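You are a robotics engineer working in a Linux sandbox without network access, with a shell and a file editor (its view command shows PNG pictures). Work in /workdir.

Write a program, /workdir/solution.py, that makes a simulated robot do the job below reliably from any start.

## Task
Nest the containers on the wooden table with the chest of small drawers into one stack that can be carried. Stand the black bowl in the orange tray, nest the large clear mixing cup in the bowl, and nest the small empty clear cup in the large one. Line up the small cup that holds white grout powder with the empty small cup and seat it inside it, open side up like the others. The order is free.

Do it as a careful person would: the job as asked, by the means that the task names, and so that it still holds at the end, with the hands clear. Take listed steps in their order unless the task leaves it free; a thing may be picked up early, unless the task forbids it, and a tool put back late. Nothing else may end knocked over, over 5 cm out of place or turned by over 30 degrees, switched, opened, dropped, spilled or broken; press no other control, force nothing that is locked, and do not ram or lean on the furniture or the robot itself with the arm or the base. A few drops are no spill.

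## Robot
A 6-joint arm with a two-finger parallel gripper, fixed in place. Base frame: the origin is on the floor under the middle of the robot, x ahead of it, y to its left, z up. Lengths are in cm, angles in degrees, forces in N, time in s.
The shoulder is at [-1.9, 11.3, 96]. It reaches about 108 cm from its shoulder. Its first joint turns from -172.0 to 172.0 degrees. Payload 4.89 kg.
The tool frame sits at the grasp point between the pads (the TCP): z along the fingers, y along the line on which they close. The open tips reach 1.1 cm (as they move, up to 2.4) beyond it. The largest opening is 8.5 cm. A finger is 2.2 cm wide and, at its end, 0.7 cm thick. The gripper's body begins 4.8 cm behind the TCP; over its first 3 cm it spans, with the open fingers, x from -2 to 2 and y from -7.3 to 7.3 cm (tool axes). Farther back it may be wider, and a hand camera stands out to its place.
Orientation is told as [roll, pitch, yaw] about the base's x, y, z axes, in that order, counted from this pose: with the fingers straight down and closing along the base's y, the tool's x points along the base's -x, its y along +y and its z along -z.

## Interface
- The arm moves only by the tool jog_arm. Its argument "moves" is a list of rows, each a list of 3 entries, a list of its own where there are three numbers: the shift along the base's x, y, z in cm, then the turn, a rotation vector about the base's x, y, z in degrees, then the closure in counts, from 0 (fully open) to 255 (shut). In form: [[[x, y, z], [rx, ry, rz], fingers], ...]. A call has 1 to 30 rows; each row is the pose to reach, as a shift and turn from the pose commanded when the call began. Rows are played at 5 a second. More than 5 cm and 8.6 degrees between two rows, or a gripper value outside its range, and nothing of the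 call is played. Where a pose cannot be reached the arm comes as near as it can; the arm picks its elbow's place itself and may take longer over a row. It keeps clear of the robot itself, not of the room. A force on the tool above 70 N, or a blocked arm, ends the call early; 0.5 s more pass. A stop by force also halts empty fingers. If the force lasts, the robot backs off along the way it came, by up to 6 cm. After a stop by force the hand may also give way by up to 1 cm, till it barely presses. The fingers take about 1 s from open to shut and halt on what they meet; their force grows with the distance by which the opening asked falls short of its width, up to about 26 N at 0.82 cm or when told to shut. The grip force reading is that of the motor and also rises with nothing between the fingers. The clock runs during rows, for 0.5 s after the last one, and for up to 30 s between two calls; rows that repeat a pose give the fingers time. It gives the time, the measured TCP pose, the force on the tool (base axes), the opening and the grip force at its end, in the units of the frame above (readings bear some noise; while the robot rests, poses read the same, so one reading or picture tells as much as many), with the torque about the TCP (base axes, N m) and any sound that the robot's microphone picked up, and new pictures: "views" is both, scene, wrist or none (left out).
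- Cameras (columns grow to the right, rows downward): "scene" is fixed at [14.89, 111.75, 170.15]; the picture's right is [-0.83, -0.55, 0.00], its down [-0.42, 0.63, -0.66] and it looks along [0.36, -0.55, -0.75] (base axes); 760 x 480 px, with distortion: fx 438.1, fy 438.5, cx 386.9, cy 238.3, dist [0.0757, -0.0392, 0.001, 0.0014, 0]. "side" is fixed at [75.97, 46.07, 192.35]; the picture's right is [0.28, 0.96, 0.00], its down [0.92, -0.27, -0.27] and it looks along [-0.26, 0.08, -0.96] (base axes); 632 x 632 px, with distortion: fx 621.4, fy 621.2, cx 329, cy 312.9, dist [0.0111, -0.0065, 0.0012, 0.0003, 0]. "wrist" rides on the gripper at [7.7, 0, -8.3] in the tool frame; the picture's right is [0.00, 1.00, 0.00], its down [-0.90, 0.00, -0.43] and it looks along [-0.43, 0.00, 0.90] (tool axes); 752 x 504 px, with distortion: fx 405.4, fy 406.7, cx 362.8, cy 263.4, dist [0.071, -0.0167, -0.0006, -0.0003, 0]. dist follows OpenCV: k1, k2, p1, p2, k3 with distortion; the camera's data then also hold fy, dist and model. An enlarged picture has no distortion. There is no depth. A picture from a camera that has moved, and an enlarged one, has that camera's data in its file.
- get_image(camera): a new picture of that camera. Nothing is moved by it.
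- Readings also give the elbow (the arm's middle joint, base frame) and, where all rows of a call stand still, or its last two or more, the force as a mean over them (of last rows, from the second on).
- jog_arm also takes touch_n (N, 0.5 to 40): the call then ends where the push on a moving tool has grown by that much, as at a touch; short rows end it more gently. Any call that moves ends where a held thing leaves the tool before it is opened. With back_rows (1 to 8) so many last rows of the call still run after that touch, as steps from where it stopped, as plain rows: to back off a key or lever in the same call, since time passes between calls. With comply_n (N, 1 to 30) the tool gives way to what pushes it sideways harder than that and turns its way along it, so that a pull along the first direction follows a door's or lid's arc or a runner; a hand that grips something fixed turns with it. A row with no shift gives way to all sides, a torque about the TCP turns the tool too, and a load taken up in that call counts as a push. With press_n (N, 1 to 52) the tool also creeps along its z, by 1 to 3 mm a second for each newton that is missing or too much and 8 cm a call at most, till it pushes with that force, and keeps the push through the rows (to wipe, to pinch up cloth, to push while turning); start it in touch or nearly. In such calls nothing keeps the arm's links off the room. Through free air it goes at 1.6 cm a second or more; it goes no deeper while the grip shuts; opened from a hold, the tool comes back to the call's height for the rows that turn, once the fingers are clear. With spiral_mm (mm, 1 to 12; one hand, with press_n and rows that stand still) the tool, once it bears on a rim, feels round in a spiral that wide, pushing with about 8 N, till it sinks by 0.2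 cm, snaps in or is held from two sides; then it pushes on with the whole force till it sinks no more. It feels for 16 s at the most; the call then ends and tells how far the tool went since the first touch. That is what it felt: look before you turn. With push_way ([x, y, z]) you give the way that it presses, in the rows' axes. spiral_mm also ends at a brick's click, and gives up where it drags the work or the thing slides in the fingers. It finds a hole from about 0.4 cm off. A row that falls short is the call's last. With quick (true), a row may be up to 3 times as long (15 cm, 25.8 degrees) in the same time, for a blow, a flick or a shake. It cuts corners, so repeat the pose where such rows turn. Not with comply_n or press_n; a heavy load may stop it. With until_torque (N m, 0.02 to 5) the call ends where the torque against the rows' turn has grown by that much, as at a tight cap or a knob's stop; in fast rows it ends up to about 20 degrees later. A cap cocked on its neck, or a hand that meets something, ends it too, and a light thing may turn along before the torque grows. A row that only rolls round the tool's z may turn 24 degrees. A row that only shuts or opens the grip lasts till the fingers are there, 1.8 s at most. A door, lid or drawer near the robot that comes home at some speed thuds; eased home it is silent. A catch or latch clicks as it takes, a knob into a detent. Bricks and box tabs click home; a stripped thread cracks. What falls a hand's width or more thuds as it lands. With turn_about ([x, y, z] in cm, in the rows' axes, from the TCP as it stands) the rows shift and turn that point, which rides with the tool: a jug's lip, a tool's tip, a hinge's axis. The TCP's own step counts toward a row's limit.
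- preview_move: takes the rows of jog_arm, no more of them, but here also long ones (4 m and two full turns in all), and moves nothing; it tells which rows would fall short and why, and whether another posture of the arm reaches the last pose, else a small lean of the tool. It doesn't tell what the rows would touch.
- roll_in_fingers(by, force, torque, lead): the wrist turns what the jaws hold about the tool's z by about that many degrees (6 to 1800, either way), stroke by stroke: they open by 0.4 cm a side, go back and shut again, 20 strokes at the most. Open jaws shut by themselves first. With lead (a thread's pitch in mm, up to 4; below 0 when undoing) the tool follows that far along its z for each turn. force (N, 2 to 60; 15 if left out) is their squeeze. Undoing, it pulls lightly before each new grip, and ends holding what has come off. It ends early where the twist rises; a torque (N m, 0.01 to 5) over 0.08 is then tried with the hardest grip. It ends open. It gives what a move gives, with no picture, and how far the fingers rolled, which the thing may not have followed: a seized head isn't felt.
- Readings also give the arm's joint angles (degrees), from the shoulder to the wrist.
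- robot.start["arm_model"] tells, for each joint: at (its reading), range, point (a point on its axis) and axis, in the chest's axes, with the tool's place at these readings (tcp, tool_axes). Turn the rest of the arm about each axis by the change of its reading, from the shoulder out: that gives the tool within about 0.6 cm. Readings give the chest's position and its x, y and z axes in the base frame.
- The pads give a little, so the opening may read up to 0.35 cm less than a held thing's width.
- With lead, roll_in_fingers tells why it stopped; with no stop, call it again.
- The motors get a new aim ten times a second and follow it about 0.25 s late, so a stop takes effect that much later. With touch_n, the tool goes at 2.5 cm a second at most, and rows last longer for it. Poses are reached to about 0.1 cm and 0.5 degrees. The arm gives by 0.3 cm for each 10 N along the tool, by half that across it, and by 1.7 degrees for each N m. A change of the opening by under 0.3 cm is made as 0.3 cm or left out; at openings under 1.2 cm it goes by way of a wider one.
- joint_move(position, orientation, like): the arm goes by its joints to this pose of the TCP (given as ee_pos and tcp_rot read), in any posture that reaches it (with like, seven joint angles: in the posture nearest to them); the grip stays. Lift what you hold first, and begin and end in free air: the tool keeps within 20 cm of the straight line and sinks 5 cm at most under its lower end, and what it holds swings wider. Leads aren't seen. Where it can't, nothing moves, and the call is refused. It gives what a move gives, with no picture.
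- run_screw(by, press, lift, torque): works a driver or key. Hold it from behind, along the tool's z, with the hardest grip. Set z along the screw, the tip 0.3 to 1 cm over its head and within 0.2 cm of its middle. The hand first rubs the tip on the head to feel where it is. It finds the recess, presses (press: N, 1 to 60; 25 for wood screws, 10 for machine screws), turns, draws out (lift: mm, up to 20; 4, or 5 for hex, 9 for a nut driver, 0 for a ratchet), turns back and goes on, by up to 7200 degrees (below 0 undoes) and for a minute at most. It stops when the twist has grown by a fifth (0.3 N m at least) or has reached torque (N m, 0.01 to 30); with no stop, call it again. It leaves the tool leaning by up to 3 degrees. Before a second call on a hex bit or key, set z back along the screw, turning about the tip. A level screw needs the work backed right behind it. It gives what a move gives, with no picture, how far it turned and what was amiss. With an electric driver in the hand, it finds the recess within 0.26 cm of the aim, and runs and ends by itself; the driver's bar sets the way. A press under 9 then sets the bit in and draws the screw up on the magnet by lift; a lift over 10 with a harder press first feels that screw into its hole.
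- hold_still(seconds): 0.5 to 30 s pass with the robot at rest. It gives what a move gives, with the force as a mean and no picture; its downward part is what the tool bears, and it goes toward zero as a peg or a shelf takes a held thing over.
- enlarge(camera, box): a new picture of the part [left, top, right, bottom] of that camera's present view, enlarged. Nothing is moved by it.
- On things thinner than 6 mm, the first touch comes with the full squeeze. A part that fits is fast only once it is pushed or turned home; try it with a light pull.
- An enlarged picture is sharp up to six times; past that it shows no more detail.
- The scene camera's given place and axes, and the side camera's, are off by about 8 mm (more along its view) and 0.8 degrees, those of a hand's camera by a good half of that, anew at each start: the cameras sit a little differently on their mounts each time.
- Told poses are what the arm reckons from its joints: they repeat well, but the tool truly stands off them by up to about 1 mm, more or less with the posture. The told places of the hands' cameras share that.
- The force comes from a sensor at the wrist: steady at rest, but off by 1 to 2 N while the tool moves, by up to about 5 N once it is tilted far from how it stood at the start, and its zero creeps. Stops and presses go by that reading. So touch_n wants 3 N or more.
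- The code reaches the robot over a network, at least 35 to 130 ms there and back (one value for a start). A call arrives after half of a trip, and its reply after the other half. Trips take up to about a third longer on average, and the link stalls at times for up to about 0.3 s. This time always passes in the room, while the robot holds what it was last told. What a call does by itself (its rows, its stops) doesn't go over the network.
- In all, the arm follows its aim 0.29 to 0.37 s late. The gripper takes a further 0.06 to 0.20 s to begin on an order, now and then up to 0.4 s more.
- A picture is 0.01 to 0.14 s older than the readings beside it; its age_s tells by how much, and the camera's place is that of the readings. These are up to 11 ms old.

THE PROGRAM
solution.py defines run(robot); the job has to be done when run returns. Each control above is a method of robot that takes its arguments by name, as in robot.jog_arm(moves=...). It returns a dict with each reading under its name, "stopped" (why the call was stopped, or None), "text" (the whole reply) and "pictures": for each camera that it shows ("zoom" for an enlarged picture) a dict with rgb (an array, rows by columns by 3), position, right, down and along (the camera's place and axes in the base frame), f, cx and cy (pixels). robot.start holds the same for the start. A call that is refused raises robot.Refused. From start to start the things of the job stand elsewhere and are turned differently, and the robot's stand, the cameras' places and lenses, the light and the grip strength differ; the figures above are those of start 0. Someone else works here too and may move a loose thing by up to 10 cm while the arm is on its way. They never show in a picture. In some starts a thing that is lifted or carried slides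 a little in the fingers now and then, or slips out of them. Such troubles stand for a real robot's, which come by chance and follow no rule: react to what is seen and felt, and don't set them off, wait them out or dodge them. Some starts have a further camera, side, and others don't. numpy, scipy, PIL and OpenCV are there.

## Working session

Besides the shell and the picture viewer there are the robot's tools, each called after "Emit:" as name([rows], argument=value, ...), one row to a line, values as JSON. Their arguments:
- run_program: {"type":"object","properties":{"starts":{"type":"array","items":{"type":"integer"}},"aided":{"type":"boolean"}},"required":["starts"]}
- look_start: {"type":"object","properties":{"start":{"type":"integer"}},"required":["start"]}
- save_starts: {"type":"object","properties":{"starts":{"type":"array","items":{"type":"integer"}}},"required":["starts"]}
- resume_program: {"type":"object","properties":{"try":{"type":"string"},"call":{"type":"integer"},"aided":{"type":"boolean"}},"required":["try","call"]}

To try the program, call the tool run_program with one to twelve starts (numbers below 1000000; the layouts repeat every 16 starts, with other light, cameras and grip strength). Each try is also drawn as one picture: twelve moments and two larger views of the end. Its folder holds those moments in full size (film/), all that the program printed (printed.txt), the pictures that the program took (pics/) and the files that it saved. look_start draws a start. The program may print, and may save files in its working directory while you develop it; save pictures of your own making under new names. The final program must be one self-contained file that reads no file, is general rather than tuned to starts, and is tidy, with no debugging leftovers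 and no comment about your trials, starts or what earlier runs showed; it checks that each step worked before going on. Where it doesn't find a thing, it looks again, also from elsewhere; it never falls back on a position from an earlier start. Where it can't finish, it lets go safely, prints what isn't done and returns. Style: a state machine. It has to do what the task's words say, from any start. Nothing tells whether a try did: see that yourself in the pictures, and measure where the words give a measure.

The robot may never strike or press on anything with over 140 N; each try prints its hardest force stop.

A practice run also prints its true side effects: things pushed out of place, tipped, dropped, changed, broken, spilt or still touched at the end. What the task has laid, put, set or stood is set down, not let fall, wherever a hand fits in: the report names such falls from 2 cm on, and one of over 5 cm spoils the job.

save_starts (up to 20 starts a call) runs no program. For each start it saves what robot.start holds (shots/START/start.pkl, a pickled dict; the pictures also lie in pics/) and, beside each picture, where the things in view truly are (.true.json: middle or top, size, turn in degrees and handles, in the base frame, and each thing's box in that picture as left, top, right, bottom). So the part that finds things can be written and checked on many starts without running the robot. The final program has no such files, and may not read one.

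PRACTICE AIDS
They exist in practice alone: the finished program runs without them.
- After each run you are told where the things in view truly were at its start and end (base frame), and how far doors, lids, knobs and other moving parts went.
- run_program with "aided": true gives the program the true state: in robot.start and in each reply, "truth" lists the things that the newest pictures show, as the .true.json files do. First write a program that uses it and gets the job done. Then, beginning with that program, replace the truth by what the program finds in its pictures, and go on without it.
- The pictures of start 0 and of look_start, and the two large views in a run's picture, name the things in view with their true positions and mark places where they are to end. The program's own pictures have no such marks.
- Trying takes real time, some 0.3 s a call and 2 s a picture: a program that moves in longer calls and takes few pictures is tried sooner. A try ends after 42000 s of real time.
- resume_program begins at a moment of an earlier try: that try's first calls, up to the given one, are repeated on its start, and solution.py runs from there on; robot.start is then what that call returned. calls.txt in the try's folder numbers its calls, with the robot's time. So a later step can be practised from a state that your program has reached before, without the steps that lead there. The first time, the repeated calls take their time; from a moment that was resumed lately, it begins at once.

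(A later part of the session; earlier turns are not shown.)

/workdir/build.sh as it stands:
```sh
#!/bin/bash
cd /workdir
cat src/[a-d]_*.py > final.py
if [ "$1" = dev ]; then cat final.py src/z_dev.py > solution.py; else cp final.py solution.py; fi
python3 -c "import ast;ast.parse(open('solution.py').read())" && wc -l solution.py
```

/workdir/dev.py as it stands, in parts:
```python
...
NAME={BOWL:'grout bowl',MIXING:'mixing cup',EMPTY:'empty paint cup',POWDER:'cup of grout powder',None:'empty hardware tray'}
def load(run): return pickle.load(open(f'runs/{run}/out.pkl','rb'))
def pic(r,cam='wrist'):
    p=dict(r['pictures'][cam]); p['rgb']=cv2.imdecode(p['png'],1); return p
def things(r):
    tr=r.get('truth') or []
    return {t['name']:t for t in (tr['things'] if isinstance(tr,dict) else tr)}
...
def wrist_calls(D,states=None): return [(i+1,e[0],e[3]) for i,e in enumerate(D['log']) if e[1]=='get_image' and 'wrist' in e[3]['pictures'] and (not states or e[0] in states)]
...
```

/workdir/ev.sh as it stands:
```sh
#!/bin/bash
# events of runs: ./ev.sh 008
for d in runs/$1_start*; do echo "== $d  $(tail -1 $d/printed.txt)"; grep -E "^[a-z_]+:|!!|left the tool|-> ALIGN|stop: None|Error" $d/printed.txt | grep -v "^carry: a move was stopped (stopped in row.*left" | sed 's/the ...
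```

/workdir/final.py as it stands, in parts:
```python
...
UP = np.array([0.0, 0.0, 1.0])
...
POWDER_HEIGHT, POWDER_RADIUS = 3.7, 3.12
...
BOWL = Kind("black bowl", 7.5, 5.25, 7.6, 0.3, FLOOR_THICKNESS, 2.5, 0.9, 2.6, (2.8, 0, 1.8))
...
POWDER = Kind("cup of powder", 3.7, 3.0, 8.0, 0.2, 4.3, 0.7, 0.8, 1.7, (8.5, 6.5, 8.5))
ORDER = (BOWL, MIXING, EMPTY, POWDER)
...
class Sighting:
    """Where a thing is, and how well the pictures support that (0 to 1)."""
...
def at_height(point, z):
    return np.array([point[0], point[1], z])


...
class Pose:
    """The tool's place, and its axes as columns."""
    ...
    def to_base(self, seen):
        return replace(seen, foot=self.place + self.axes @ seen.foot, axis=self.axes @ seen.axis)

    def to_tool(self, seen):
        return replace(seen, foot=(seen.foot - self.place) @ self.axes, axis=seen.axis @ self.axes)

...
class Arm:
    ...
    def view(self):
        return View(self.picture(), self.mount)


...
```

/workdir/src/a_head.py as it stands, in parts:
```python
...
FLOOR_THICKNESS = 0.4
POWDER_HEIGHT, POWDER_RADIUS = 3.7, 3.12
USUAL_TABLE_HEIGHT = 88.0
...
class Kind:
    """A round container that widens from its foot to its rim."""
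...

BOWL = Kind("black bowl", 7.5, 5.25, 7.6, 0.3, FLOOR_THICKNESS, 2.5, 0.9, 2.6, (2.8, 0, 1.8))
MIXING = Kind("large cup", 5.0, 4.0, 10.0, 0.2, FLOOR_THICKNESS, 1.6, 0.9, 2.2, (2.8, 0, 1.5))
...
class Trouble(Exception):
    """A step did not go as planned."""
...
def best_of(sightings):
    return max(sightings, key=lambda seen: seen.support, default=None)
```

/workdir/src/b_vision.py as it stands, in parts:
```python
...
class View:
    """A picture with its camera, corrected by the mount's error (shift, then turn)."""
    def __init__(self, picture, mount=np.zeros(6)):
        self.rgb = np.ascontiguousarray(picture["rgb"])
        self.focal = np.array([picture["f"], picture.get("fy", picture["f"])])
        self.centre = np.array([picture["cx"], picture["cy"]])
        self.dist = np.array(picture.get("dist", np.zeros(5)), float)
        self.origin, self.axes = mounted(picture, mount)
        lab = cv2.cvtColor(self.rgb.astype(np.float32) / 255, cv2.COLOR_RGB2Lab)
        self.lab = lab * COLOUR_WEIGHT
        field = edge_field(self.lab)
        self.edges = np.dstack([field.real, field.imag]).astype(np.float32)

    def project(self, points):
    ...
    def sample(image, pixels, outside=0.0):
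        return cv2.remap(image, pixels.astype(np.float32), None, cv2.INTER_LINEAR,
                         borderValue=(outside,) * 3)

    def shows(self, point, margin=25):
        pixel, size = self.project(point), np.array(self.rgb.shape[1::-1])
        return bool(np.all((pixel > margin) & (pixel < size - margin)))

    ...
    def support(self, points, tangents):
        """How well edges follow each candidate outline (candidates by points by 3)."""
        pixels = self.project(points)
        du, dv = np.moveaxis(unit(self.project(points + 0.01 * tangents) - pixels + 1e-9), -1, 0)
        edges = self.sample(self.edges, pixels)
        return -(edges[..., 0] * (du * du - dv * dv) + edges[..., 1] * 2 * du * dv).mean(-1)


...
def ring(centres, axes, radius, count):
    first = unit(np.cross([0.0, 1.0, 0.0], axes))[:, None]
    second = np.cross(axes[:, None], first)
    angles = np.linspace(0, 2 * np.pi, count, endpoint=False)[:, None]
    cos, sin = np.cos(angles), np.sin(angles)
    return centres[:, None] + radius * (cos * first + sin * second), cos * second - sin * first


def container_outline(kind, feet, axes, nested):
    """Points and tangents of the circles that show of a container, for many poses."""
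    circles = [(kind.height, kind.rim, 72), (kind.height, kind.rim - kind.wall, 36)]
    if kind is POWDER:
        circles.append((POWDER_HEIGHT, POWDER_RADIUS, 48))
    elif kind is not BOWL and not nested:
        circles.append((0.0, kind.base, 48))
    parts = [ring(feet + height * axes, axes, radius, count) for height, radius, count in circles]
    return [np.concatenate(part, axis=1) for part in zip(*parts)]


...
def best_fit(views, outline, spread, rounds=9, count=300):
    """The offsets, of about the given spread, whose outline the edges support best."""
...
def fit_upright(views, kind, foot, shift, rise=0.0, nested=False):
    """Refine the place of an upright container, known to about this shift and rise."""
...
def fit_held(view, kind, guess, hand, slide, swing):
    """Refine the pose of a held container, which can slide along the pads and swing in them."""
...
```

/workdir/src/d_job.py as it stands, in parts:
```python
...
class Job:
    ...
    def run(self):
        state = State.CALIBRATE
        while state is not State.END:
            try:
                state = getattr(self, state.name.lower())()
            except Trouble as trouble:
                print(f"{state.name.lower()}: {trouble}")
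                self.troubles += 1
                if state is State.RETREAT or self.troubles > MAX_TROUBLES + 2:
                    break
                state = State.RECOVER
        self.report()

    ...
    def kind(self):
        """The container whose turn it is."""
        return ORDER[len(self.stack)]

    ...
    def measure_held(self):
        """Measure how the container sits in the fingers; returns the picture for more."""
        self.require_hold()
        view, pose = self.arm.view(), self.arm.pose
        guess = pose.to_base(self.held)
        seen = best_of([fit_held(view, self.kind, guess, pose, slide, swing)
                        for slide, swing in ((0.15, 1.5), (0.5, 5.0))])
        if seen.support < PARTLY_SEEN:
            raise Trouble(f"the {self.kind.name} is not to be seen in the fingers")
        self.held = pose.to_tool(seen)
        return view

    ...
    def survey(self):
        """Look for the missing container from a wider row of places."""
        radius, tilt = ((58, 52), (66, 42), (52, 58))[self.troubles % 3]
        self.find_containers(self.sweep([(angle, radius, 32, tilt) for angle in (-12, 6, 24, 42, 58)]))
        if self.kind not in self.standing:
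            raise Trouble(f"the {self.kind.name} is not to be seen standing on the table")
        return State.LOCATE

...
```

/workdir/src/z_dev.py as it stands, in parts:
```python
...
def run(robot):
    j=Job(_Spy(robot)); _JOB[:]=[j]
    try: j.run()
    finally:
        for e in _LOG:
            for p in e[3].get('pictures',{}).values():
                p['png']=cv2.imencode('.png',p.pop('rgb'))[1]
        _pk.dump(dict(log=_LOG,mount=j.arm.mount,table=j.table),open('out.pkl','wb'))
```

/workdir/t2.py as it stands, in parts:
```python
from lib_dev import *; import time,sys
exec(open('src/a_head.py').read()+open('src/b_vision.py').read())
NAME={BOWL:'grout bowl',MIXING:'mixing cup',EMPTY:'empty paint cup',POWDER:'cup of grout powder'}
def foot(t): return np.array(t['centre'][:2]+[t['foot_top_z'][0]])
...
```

View /tmp/m.png

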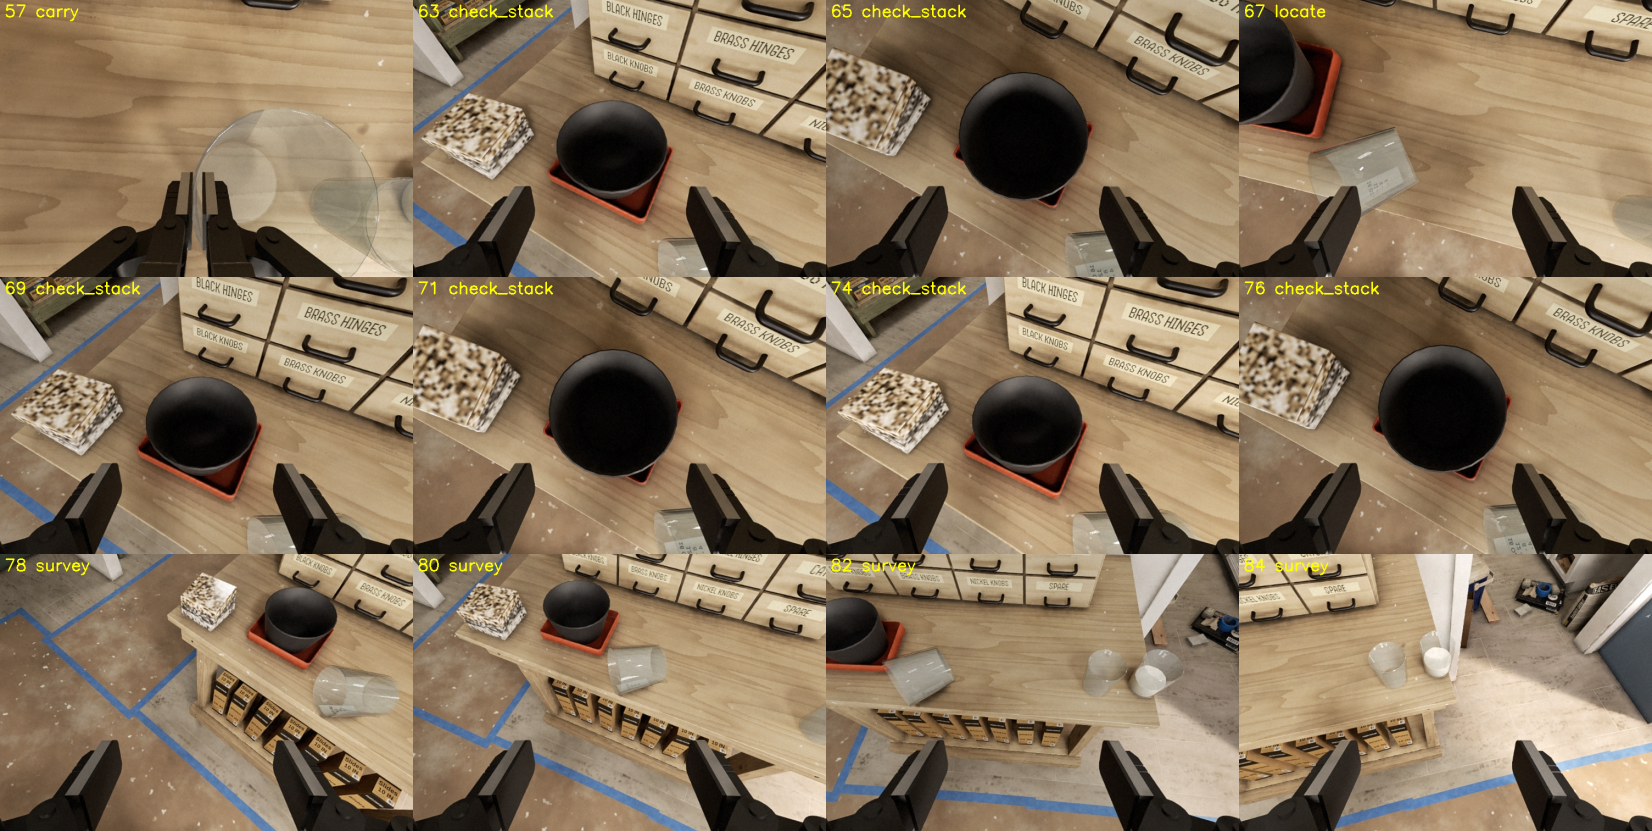

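```bash
cd /workdir && cat >> dev.py <<'EOF'
def pose_of(r):
    return Pose(np.array(r['ee_pos']),Rotation.from_euler('xyz',r['tcp_rot'],degrees=True).as_matrix()@np.diag([-1,1,-1]))
def last_pose(D,c):
    for e in D['log'][:c][::-1]:
        if 'ee_pos' in e[3]: return pose_of(e[3])
def draw(view,pts,col=(0,255,0),im=None,s=2):
    if im is None: im=cv2.resize(view.rgb,None,fx=s,fy=s,interpolation=cv2.INTER_CUBIC)
    for u in view.project(pts): cv2.circle(im,tuple(np.round((u+.5)*s-.5).astype(int)),1,col,-1)
    return im
EOF
python3 - <<'EOF'
from dev import *
ims=[]
for run,c,k in (('008_start0',111,POWDER),('008_start0',117,POWDER),('008_start2',41,BOWL),('008_start2',47,BOWL)):
    D=load(run); r=D['log'][c-1][3]; v=View(pic(r),D['mount']); t=things(r)[NAME[k]]; print(t)
    nxt=D['log'][c][3]['_job']['held']; s=last_pose(D,c).to_base(Sighting(*nxt,0))
    im=draw(v,container_outline(k,s.foot[None],s.axis[None],False)[0][0],(255,0,0))
    f=np.array(t['centre'])-k.height/2*UP
    im=draw(v,container_outline(k,f[None],UP[None],False)[0][0],(0,255,0),im)
    ims.append(im[300:1008,380:1120] if k is POWDER else im[200:908,700:1440])
cv2.imwrite('/tmp/m.png',np.vstack([np.hstack(ims[:2]),np.hstack(ims[2:])])[...,::-1])
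EOF
```

```text
{'name': 'cup of grout powder', 'centre': [80.1, 42.9, 95.0], 'size': [7.4, 7.2, 8.0], 'yaw': -45.0, 'tilt': 0, 'foot_top_z': [91.0, 99.0]}
{'name': 'cup of grout powder', 'centre': [41.3, 89.1, 104.7], 'size': [7.4, 7.2, 8.0], 'yaw': -6.0, 'tilt': 1, 'foot_top_z': [100.6, 108.7]}
{'name': 'grout bowl', 'centre': [56.0, 66.1, 94.6], 'size': [15.0, 14.6, 7.6], 'yaw': -44.0, 'tilt': 1, 'foot_top_z': [90.7, 98.6]}
{'name': 'grout bowl', 'centre': [35.9, 85.3, 96.1], 'size': [15.0, 14.6, 7.6], 'yaw': -26.0, 'tilt': 1, 'foot_top_z': [92.2, 100.1]}
```

View /tmp/m.png

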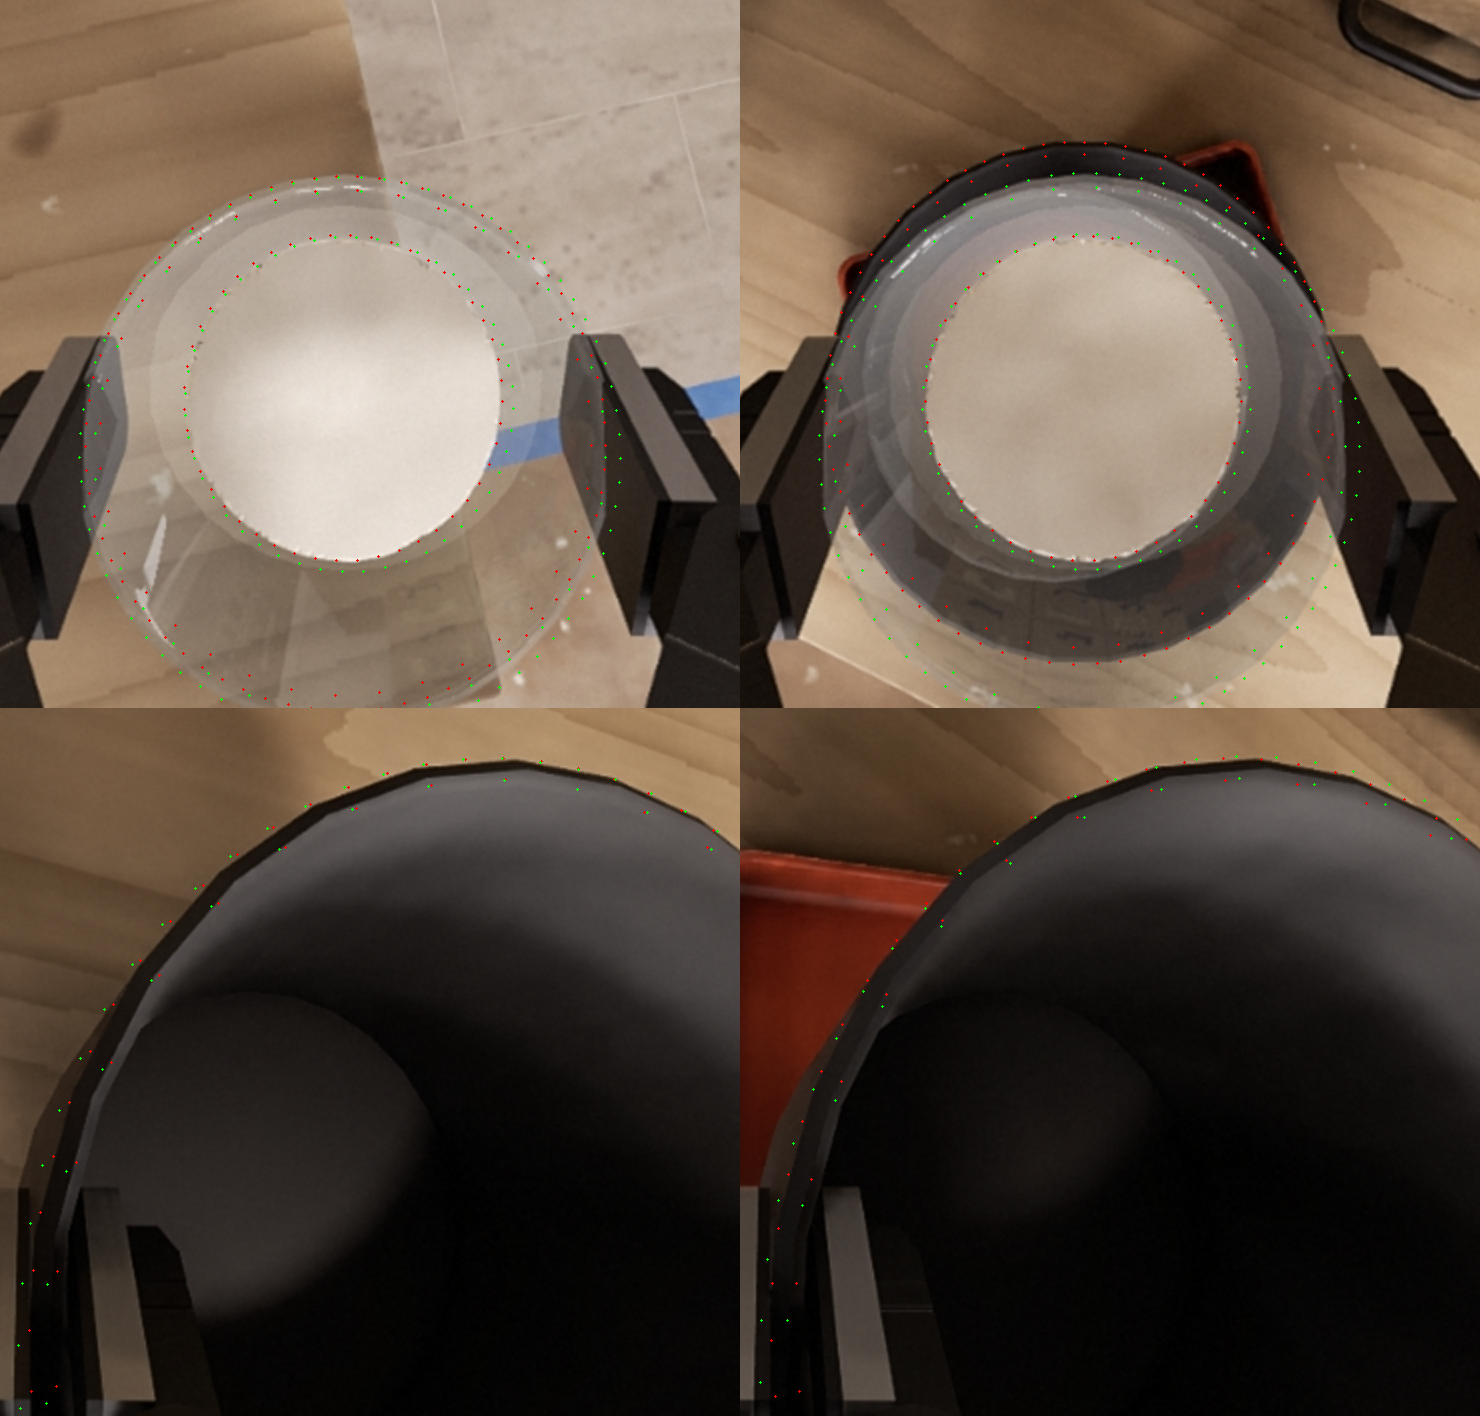

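```bash
cd /workdir && cat > t6.py <<'EOF'
from dev import *
import collections
acc=collections.defaultdict(list)
for run in glob.glob('runs/008_*'):
    D=load(run[5:])
    for c,s,r in wrist_calls(D,('grasp','locate')):
        k=ORDER[r['_job']['n']]; t=things(r).get(NAME[k])
        if not t or t['tilt']>1: continue
        v=View(pic(r),D['mount']); f=at_height(t['centre'],D['table']*.5+44)
        s_=fit_upright([v],k,f,.12)
        if s_.support<.25: continue
        rings=[('rim',k.height,k.rim),('floor',0.4,k.base),('base',0,k.base)]+([('disc',POWDER_HEIGHT,3.2)] if k is POWDER else [])
        for n,h,r0 in rings:
            acc[k.name,n,r0,s].append([v.support(*ring((s_.foot+h*UP)[None],UP[None],r0+d,96))[0] for d in np.arange(-.4,.13,.04)])
print(' '*40,np.arange(-.4,.13,.04))
for k,a in sorted(acc.items()): print('%-40s'%str(k),np.mean(a,0))
EOF
python3 t6.py
```

```text
                                         [-0.4  -0.36 -0.32 -0.28 -0.24 -0.2  -0.16 -0.12 -0.08 -0.04 -0.    0.04  0.08  0.12]
('black bowl', 'base', 5.25, 'grasp')    [0.11 0.13 0.15 0.16 0.17 0.17 0.16 0.16 0.17 0.18 0.19 0.19 0.2  0.2 ]
('black bowl', 'base', 5.25, 'locate')   [0.12 0.11 0.1  0.1  0.09 0.09 0.09 0.1  0.1  0.09 0.09 0.08 0.08 0.08]
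('black bowl', 'floor', 5.25, 'grasp')   [0.1  0.11 0.12 0.15 0.18 0.22 0.23 0.23 0.2  0.17 0.14 0.13 0.13 0.15]
('black bowl', 'floor', 5.25, 'locate')  [0.09 0.09 0.08 0.09 0.1  0.1  0.11 0.11 0.09 0.08 0.07 0.07 0.08 0.09]
('black bowl', 'rim', 7.5, 'grasp')      [0.23 0.23 0.32 0.41 0.44 0.45 0.48 0.52 0.56 0.55 0.5  0.39 0.24 0.12]
('black bowl', 'rim', 7.5, 'locate')     [0.32 0.47 0.63 0.76 0.83 0.87 0.89 0.9  0.91 0.9  0.88 0.83 0.75 0.62]
('cup of powder', 'base', 3.0, 'grasp')  [0.   0.   0.   0.01 0.   0.   0.   0.01 0.02 0.04 0.05 0.08 0.11 0.14]
('cup of powder', 'base', 3.0, 'locate') [-0.01  0.02  0.04  0.08  0.12  0.17  0.2   0.24  0.28  0.3   0.32  0.33  0.33  0.34]
('cup of powder', 'disc', 3.2, 'grasp')  [0.08 0.19 0.36 0.54 0.65 0.68 0.65 0.55 0.4  0.25 0.16 0.13 0.11 0.1 ]
('cup of powder', 'disc', 3.2, 'locate') [0.28 0.47 0.65 0.78 0.85 0.88 0.88 0.87 0.82 0.73 0.58 0.41 0.29 0.23]
('cup of powder', 'floor', 3.0, 'grasp') [-0.   -0.    0.   -0.   -0.   -0.    0.01  0.02  0.03  0.05  0.07  0.09  0.13  0.16]
('cup of powder', 'floor', 3.0, 'locate') [-0.01  0.    0.03  0.07  0.12  0.16  0.2   0.24  0.28  0.3   0.32  0.34  0.35  0.36]
('cup of powder', 'rim', 3.7, 'grasp')   [0.06 0.05 0.06 0.12 0.21 0.27 0.29 0.43 0.5  0.57 0.59 0.48 0.25 0.09]
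('cup of powder', 'rim', 3.7, 'locate')  [0.32 0.29 0.31 0.4  0.5  0.56 0.61 0.65 0.67 0.7  0.71 0.68 0.59 0.47]
('large cup', 'base', 4.0, 'grasp')      [0.19 0.24 0.31 0.36 0.4  0.41 0.39 0.38 0.39 0.4  0.41 0.39 0.35 0.31]
('large cup', 'base', 4.0, 'locate')     [0.34 0.43 0.51 0.56 0.58 0.57 0.57 0.6  0.63 0.67 0.68 0.67 0.65 0.6 ]
('large cup', 'floor', 4.0, 'grasp')     [0.3  0.36 0.39 0.38 0.35 0.33 0.32 0.34 0.36 0.37 0.36 0.34 0.31 0.28]
('large cup', 'floor', 4.0, 'locate')    [0.46 0.53 0.57 0.58 0.58 0.57 0.59 0.63 0.66 0.67 0.65 0.61 0.56 0.51]
('large cup', 'rim', 5.0, 'grasp')       [0.05 0.08 0.14 0.21 0.23 0.23 0.27 0.36 0.42 0.49 0.53 0.47 0.32 0.15]
('large cup', 'rim', 5.0, 'locate')      [0.09 0.16 0.25 0.34 0.44 0.55 0.64 0.71 0.75 0.78 0.78 0.75 0.67 0.53]
('small empty cup', 'base', 3.0, 'grasp') [0.16 0.23 0.31 0.37 0.4  0.39 0.35 0.3  0.29 0.31 0.34 0.35 0.32 0.28]
('small empty cup', 'base', 3.0, 'locate') [0.36 0.44 0.5  0.54 0.56 0.56 0.53 0.48 0.46 0.49 0.54 0.56 0.54 0.49]
('small empty cup', 'floor', 3.0, 'grasp') [0.25 0.34 0.38 0.38 0.33 0.27 0.26 0.3  0.33 0.32 0.31 0.29 0.27 0.24]
('small empty cup', 'floor', 3.0, 'locate') [0.41 0.49 0.54 0.58 0.59 0.58 0.55 0.52 0.5  0.51 0.53 0.52 0.47 0.4 ]
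('small empty cup', 'rim', 3.7, 'grasp') [0.06 0.09 0.15 0.22 0.25 0.24 0.23 0.34 0.41 0.52 0.56 0.47 0.25 0.05]
('small empty cup', 'rim', 3.7, 'locate') [0.13 0.19 0.28 0.39 0.48 0.58 0.65 0.68 0.69 0.73 0.76 0.74 0.67 0.55]
```

```bash
cd /workdir && cat > t7.py <<'EOF'
from dev import *
for run in sorted(glob.glob('runs/008_*')):
    D=load(run[5:]); V=[]; 
    t=things(D['log'][16][3]).get(NAME[POWDER]) or things(D['log'][14][3])[NAME[POWDER]]; f=at_height(t['centre'],D['table']*.5+44)
    for c,s,r in wrist_calls(D,('calibrate','grasp','locate')):
        if s=='calibrate' or r['_job']['n']==3:
            v=View(pic(r),D['mount'])
            if v.shows(f+5*UP,60): V.append(v)
    def out(o):
        parts=[ring(f+o[:,:3]*[1,1,0]+8*UP,np.tile(UP,(len(o),1)),3.7,72)]
        p,t=ring(0*o[:,:3],np.tile(UP,(len(o),1)),1,72)
        parts.append((p*(3.05+o[:,3])[:,None,None]+(f+o[:,:3]+3.5*UP)[:,None],t))
        return [np.concatenate(x,axis=1) for x in zip(*parts)]
    o,s=best_fit(V,out,[.15,.15,.4,.15],rounds=14)
    print(run,len(V),o+[0,0,3.5,3.05],s)
EOF
python3 t7.py
```

```text
runs/008_start0 7 [-0.05  0.11  3.46  3.04] 0.6731848662724589
runs/008_start1 4 [0.06 0.06 3.47 3.  ] 0.6055006103298186
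runs/008_start13 7 [ 0.05 -0.02  3.53  3.04] 0.669135215261651
runs/008_start2 5 [0.03 0.03 3.48 3.05] 0.6530665361558584
```

```bash
cd /workdir && python3 - <<'EOF'
s=open('src/a_head.py').read()
s=s.replace("POWDER_HEIGHT, POWDER_RADIUS = 3.7, 3.12","POWDER_HEIGHT, POWDER_RADIUS = 3.5, 3.04")
s=s.replace('BOWL = Kind("black bowl", 7.5, 5.25, 7.6, 0.3,','BOWL = Kind("black bowl", 7.47, 5.25, 7.6, 0.2,')
open('src/a_head.py','w').write(s)
s=open('src/b_vision.py').read()
s=s.replace("self.edges = np.dstack([field.real, field.imag]).astype(np.float32)","self.edges = np.dstack([field.real, field.imag, np.ones(field.shape)]).astype(np.float32)")
s=s.replace('''        edges = self.sample(self.edges, pixels)
        return -(edges[..., 0] * (du * du - dv * dv) + edges[..., 1] * 2 * du * dv).mean(-1)
''','''        cos, sin, inside = np.moveaxis(self.sample(self.edges, pixels), -1, 0)
        agreement = -(cos * (du * du - dv * dv) + sin * 2 * du * dv)
        return agreement.mean(-1) / np.maximum(inside.mean(-1), 0.6)
''')
s=s.replace('''    elif kind is not BOWL and not nested:
        circles.append((0.0, kind.base, 48))
''','''    elif not nested:
        circles.append((FLOOR_THICKNESS, kind.base - (0.13 if kind is BOWL else 0.28), 24))
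        if kind is not BOWL:
            circles.append((0.0, kind.base, 24))
''')
open('src/b_vision.py','w').write(s)
s=open('src/d_job.py').read()
s=s.replace('''        seen = best_of([fit_held(view, self.kind, guess, pose, slide, swing)
                        for slide, swing in ((0.15, 1.5), (0.5, 5.0))])
''','''        seen = fit_held(view, self.kind, guess, pose, 0.12, 1.2)
        if seen.support < 0.85 * guess.support:
            seen = best_of([seen, fit_held(view, self.kind, guess, pose, 0.5, 5.0)])
''')
s=s.replace("((58, 52), (66, 42), (52, 58))","((60, 52), (68, 42), (57, 58))")
s=s.replace("MAX_TROUBLES + 2","MAX_TROUBLES + 2")
s=s.replace('''            raise Trouble(f"the {self.kind.name} is not to be seen standing on the table")
''','''            self.troubles += 5
            raise Trouble(f"the {self.kind.name} is not to be seen standing on the table")
''')
open('src/d_job.py','w').write(s)
s=open('src/z_dev.py').read()
s=s.replace("""        _pk.dump(""","""        print('.'*2600)
        _pk.dump(""") if 0 else s
open('src/z_dev.py','w').write(s)
EOF
./build.sh dev
cat > t8.py <<'EOF'
# offline check of the in-hand fits
from dev import *
import collections
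E=collections.defaultdict(list); verbose='-v' in sys.argv
for run in sorted(sum([glob.glob(f'runs/{a}*') for a in sys.argv[1:] if a[0]!='-'],[])):
    D=load(run[5:]); held=None
    for c,s,r in wrist_calls(D,('grasp','carry','align')):
        k=ORDER[r['_job']['n']]; t=things(r).get(NAME[k]); v=View(pic(r),D['mount']); P=last_pose(D,c)
        if not t: continue
        if s=='grasp':
            held=P.to_tool(fit_upright([v],k,at_height(t['centre'],D['table']),.15)); E[k.name,s].append([held.support,0,0,0]); continue
        g=P.to_base(held); seen=fit_held(v,k,g,P,.12,1.2); wide=False
        if seen.support<.85*g.support: seen=best_of([seen,fit_held(v,k,g,P,.5,5)]); wide=True
        held=P.to_tool(seen); e=seen.foot+k.height/2*seen.axis-t['centre']
        E[k.name,s].append([seen.support,np.hypot(*e[:2]),e[2],seen.tilt-t['tilt']])
        if verbose or np.hypot(*e[:2])>.25 or abs(e[2])>.45 or abs(seen.tilt-t['tilt'])>2.5: print(run,c,s,k.name,'%.2f'%seen.support,e,'%.1f'%seen.tilt,t['tilt'],wide)
for k,a in E.items(): a=np.array(a); print('%-32s'%str(k),len(a),'mean',a.mean(0),'min',a.min(0),'max',a.max(0))
EOF
python3 t8.py 007 008
```

```text
1004 solution.pyTraceback (most recent call last):
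  File "/workdir/t8.py", line 8, in <module>
    k=ORDER[r['_job']['n']]; t=things(r).get(NAME[k]); v=View(pic(r),D['mount']); P=last_pose(D,c)
            ~^^^^^^^^
KeyError: '_job'
```

```bash
cd /workdir && python3 t8.py 008
```

```text
runs/008_start1 34 carry black bowl 0.51 [-0.25 -0.3   0.58] 0.6 5 False
runs/008_start1 36 align black bowl 0.51 [-0.26 -0.32  1.33] 4.8 1 False
('black bowl', 'grasp')          11 mean [0.6 0.  0.  0. ] min [0.47 0.   0.   0.  ] max [0.7 0.  0.  0. ]
('black bowl', 'carry')          8 mean [ 0.55  0.13  0.07 -0.65] min [ 0.47  0.06 -0.14 -4.44] max [0.61 0.4  0.58 0.34]
('black bowl', 'align')          4 mean [0.52 0.16 0.34 0.94] min [ 0.45  0.06 -0.07 -0.63] max [0.57 0.41 1.33 3.79]
('large cup', 'grasp')           8 mean [0.49 0.   0.   0.  ] min [0.41 0.   0.   0.  ] max [0.56 0.   0.   0.  ]
('large cup', 'carry')           7 mean [ 0.54  0.06 -0.04 -0.46] min [ 0.51  0.01 -0.15 -0.65] max [0.59 0.13 0.16 0.  ]
('large cup', 'align')           3 mean [ 0.6   0.04 -0.05 -0.16] min [ 0.59  0.01 -0.09 -0.46] max [0.61 0.06 0.02 0.43]
('small empty cup', 'grasp')     6 mean [0.44 0.   0.   0.  ] min [0.38 0.   0.   0.  ] max [0.51 0.   0.   0.  ]
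('small empty cup', 'carry')     6 mean [ 0.47  0.07 -0.04 -0.7 ] min [ 0.43  0.03 -0.11 -1.12] max [ 0.54  0.1   0.05 -0.08]
('small empty cup', 'align')     3 mean [ 0.51  0.14  0.02 -1.11] min [ 0.46  0.07 -0.01 -2.14] max [ 0.57  0.24  0.08 -0.55]
('cup of powder', 'grasp')       6 mean [0.64 0.   0.   0.  ] min [0.57 0.   0.   0.  ] max [0.69 0.   0.   0.  ]
('cup of powder', 'carry')       6 mean [ 0.57  0.07 -0.01  0.18] min [ 0.52  0.02 -0.1  -0.7 ] max [0.61 0.12 0.07 1.13]
('cup of powder', 'align')       4 mean [ 0.67  0.05 -0.03 -0.15] min [ 0.63  0.01 -0.14 -0.4 ] max [0.72 0.08 0.08 0.53]
```

```bash
cd /workdir && python3 - <<'EOF'
s=open('src/d_job.py').read()
s=s.replace('''        seen = fit_held(view, self.kind, guess, pose, 0.12, 1.2)
        if seen.support < 0.85 * guess.support:
            seen = best_of([seen, fit_held(view, self.kind, guess, pose, 0.5, 5.0)])
''','''        seen = fit_held(view, self.kind, guess, pose, 0.12, 1.2)
        slid = fit_held(view, self.kind, guess, pose, 0.5, 5.0)
        if slid.support > seen.support + 0.04:
            seen = slid
''')
open('src/d_job.py','w').write(s)
s=open('src/z_dev.py').read()
s=s.replace("""    try: j.run()
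    finally:
""","""    import sys,io
    real=sys.stdout; sys.stdout=buf=io.StringIO()
    try: j.run()
    finally:
        sys.stdout=real; open('log.txt','w').write(buf.getvalue())
        print(buf.getvalue().splitlines()[-1])
""")
open('src/z_dev.py','w').write(s)
EOF
sed -i 's/printed.txt/log.txt/g' ev.sh; ./build.sh dev
```

```text
1009 solution.py
```

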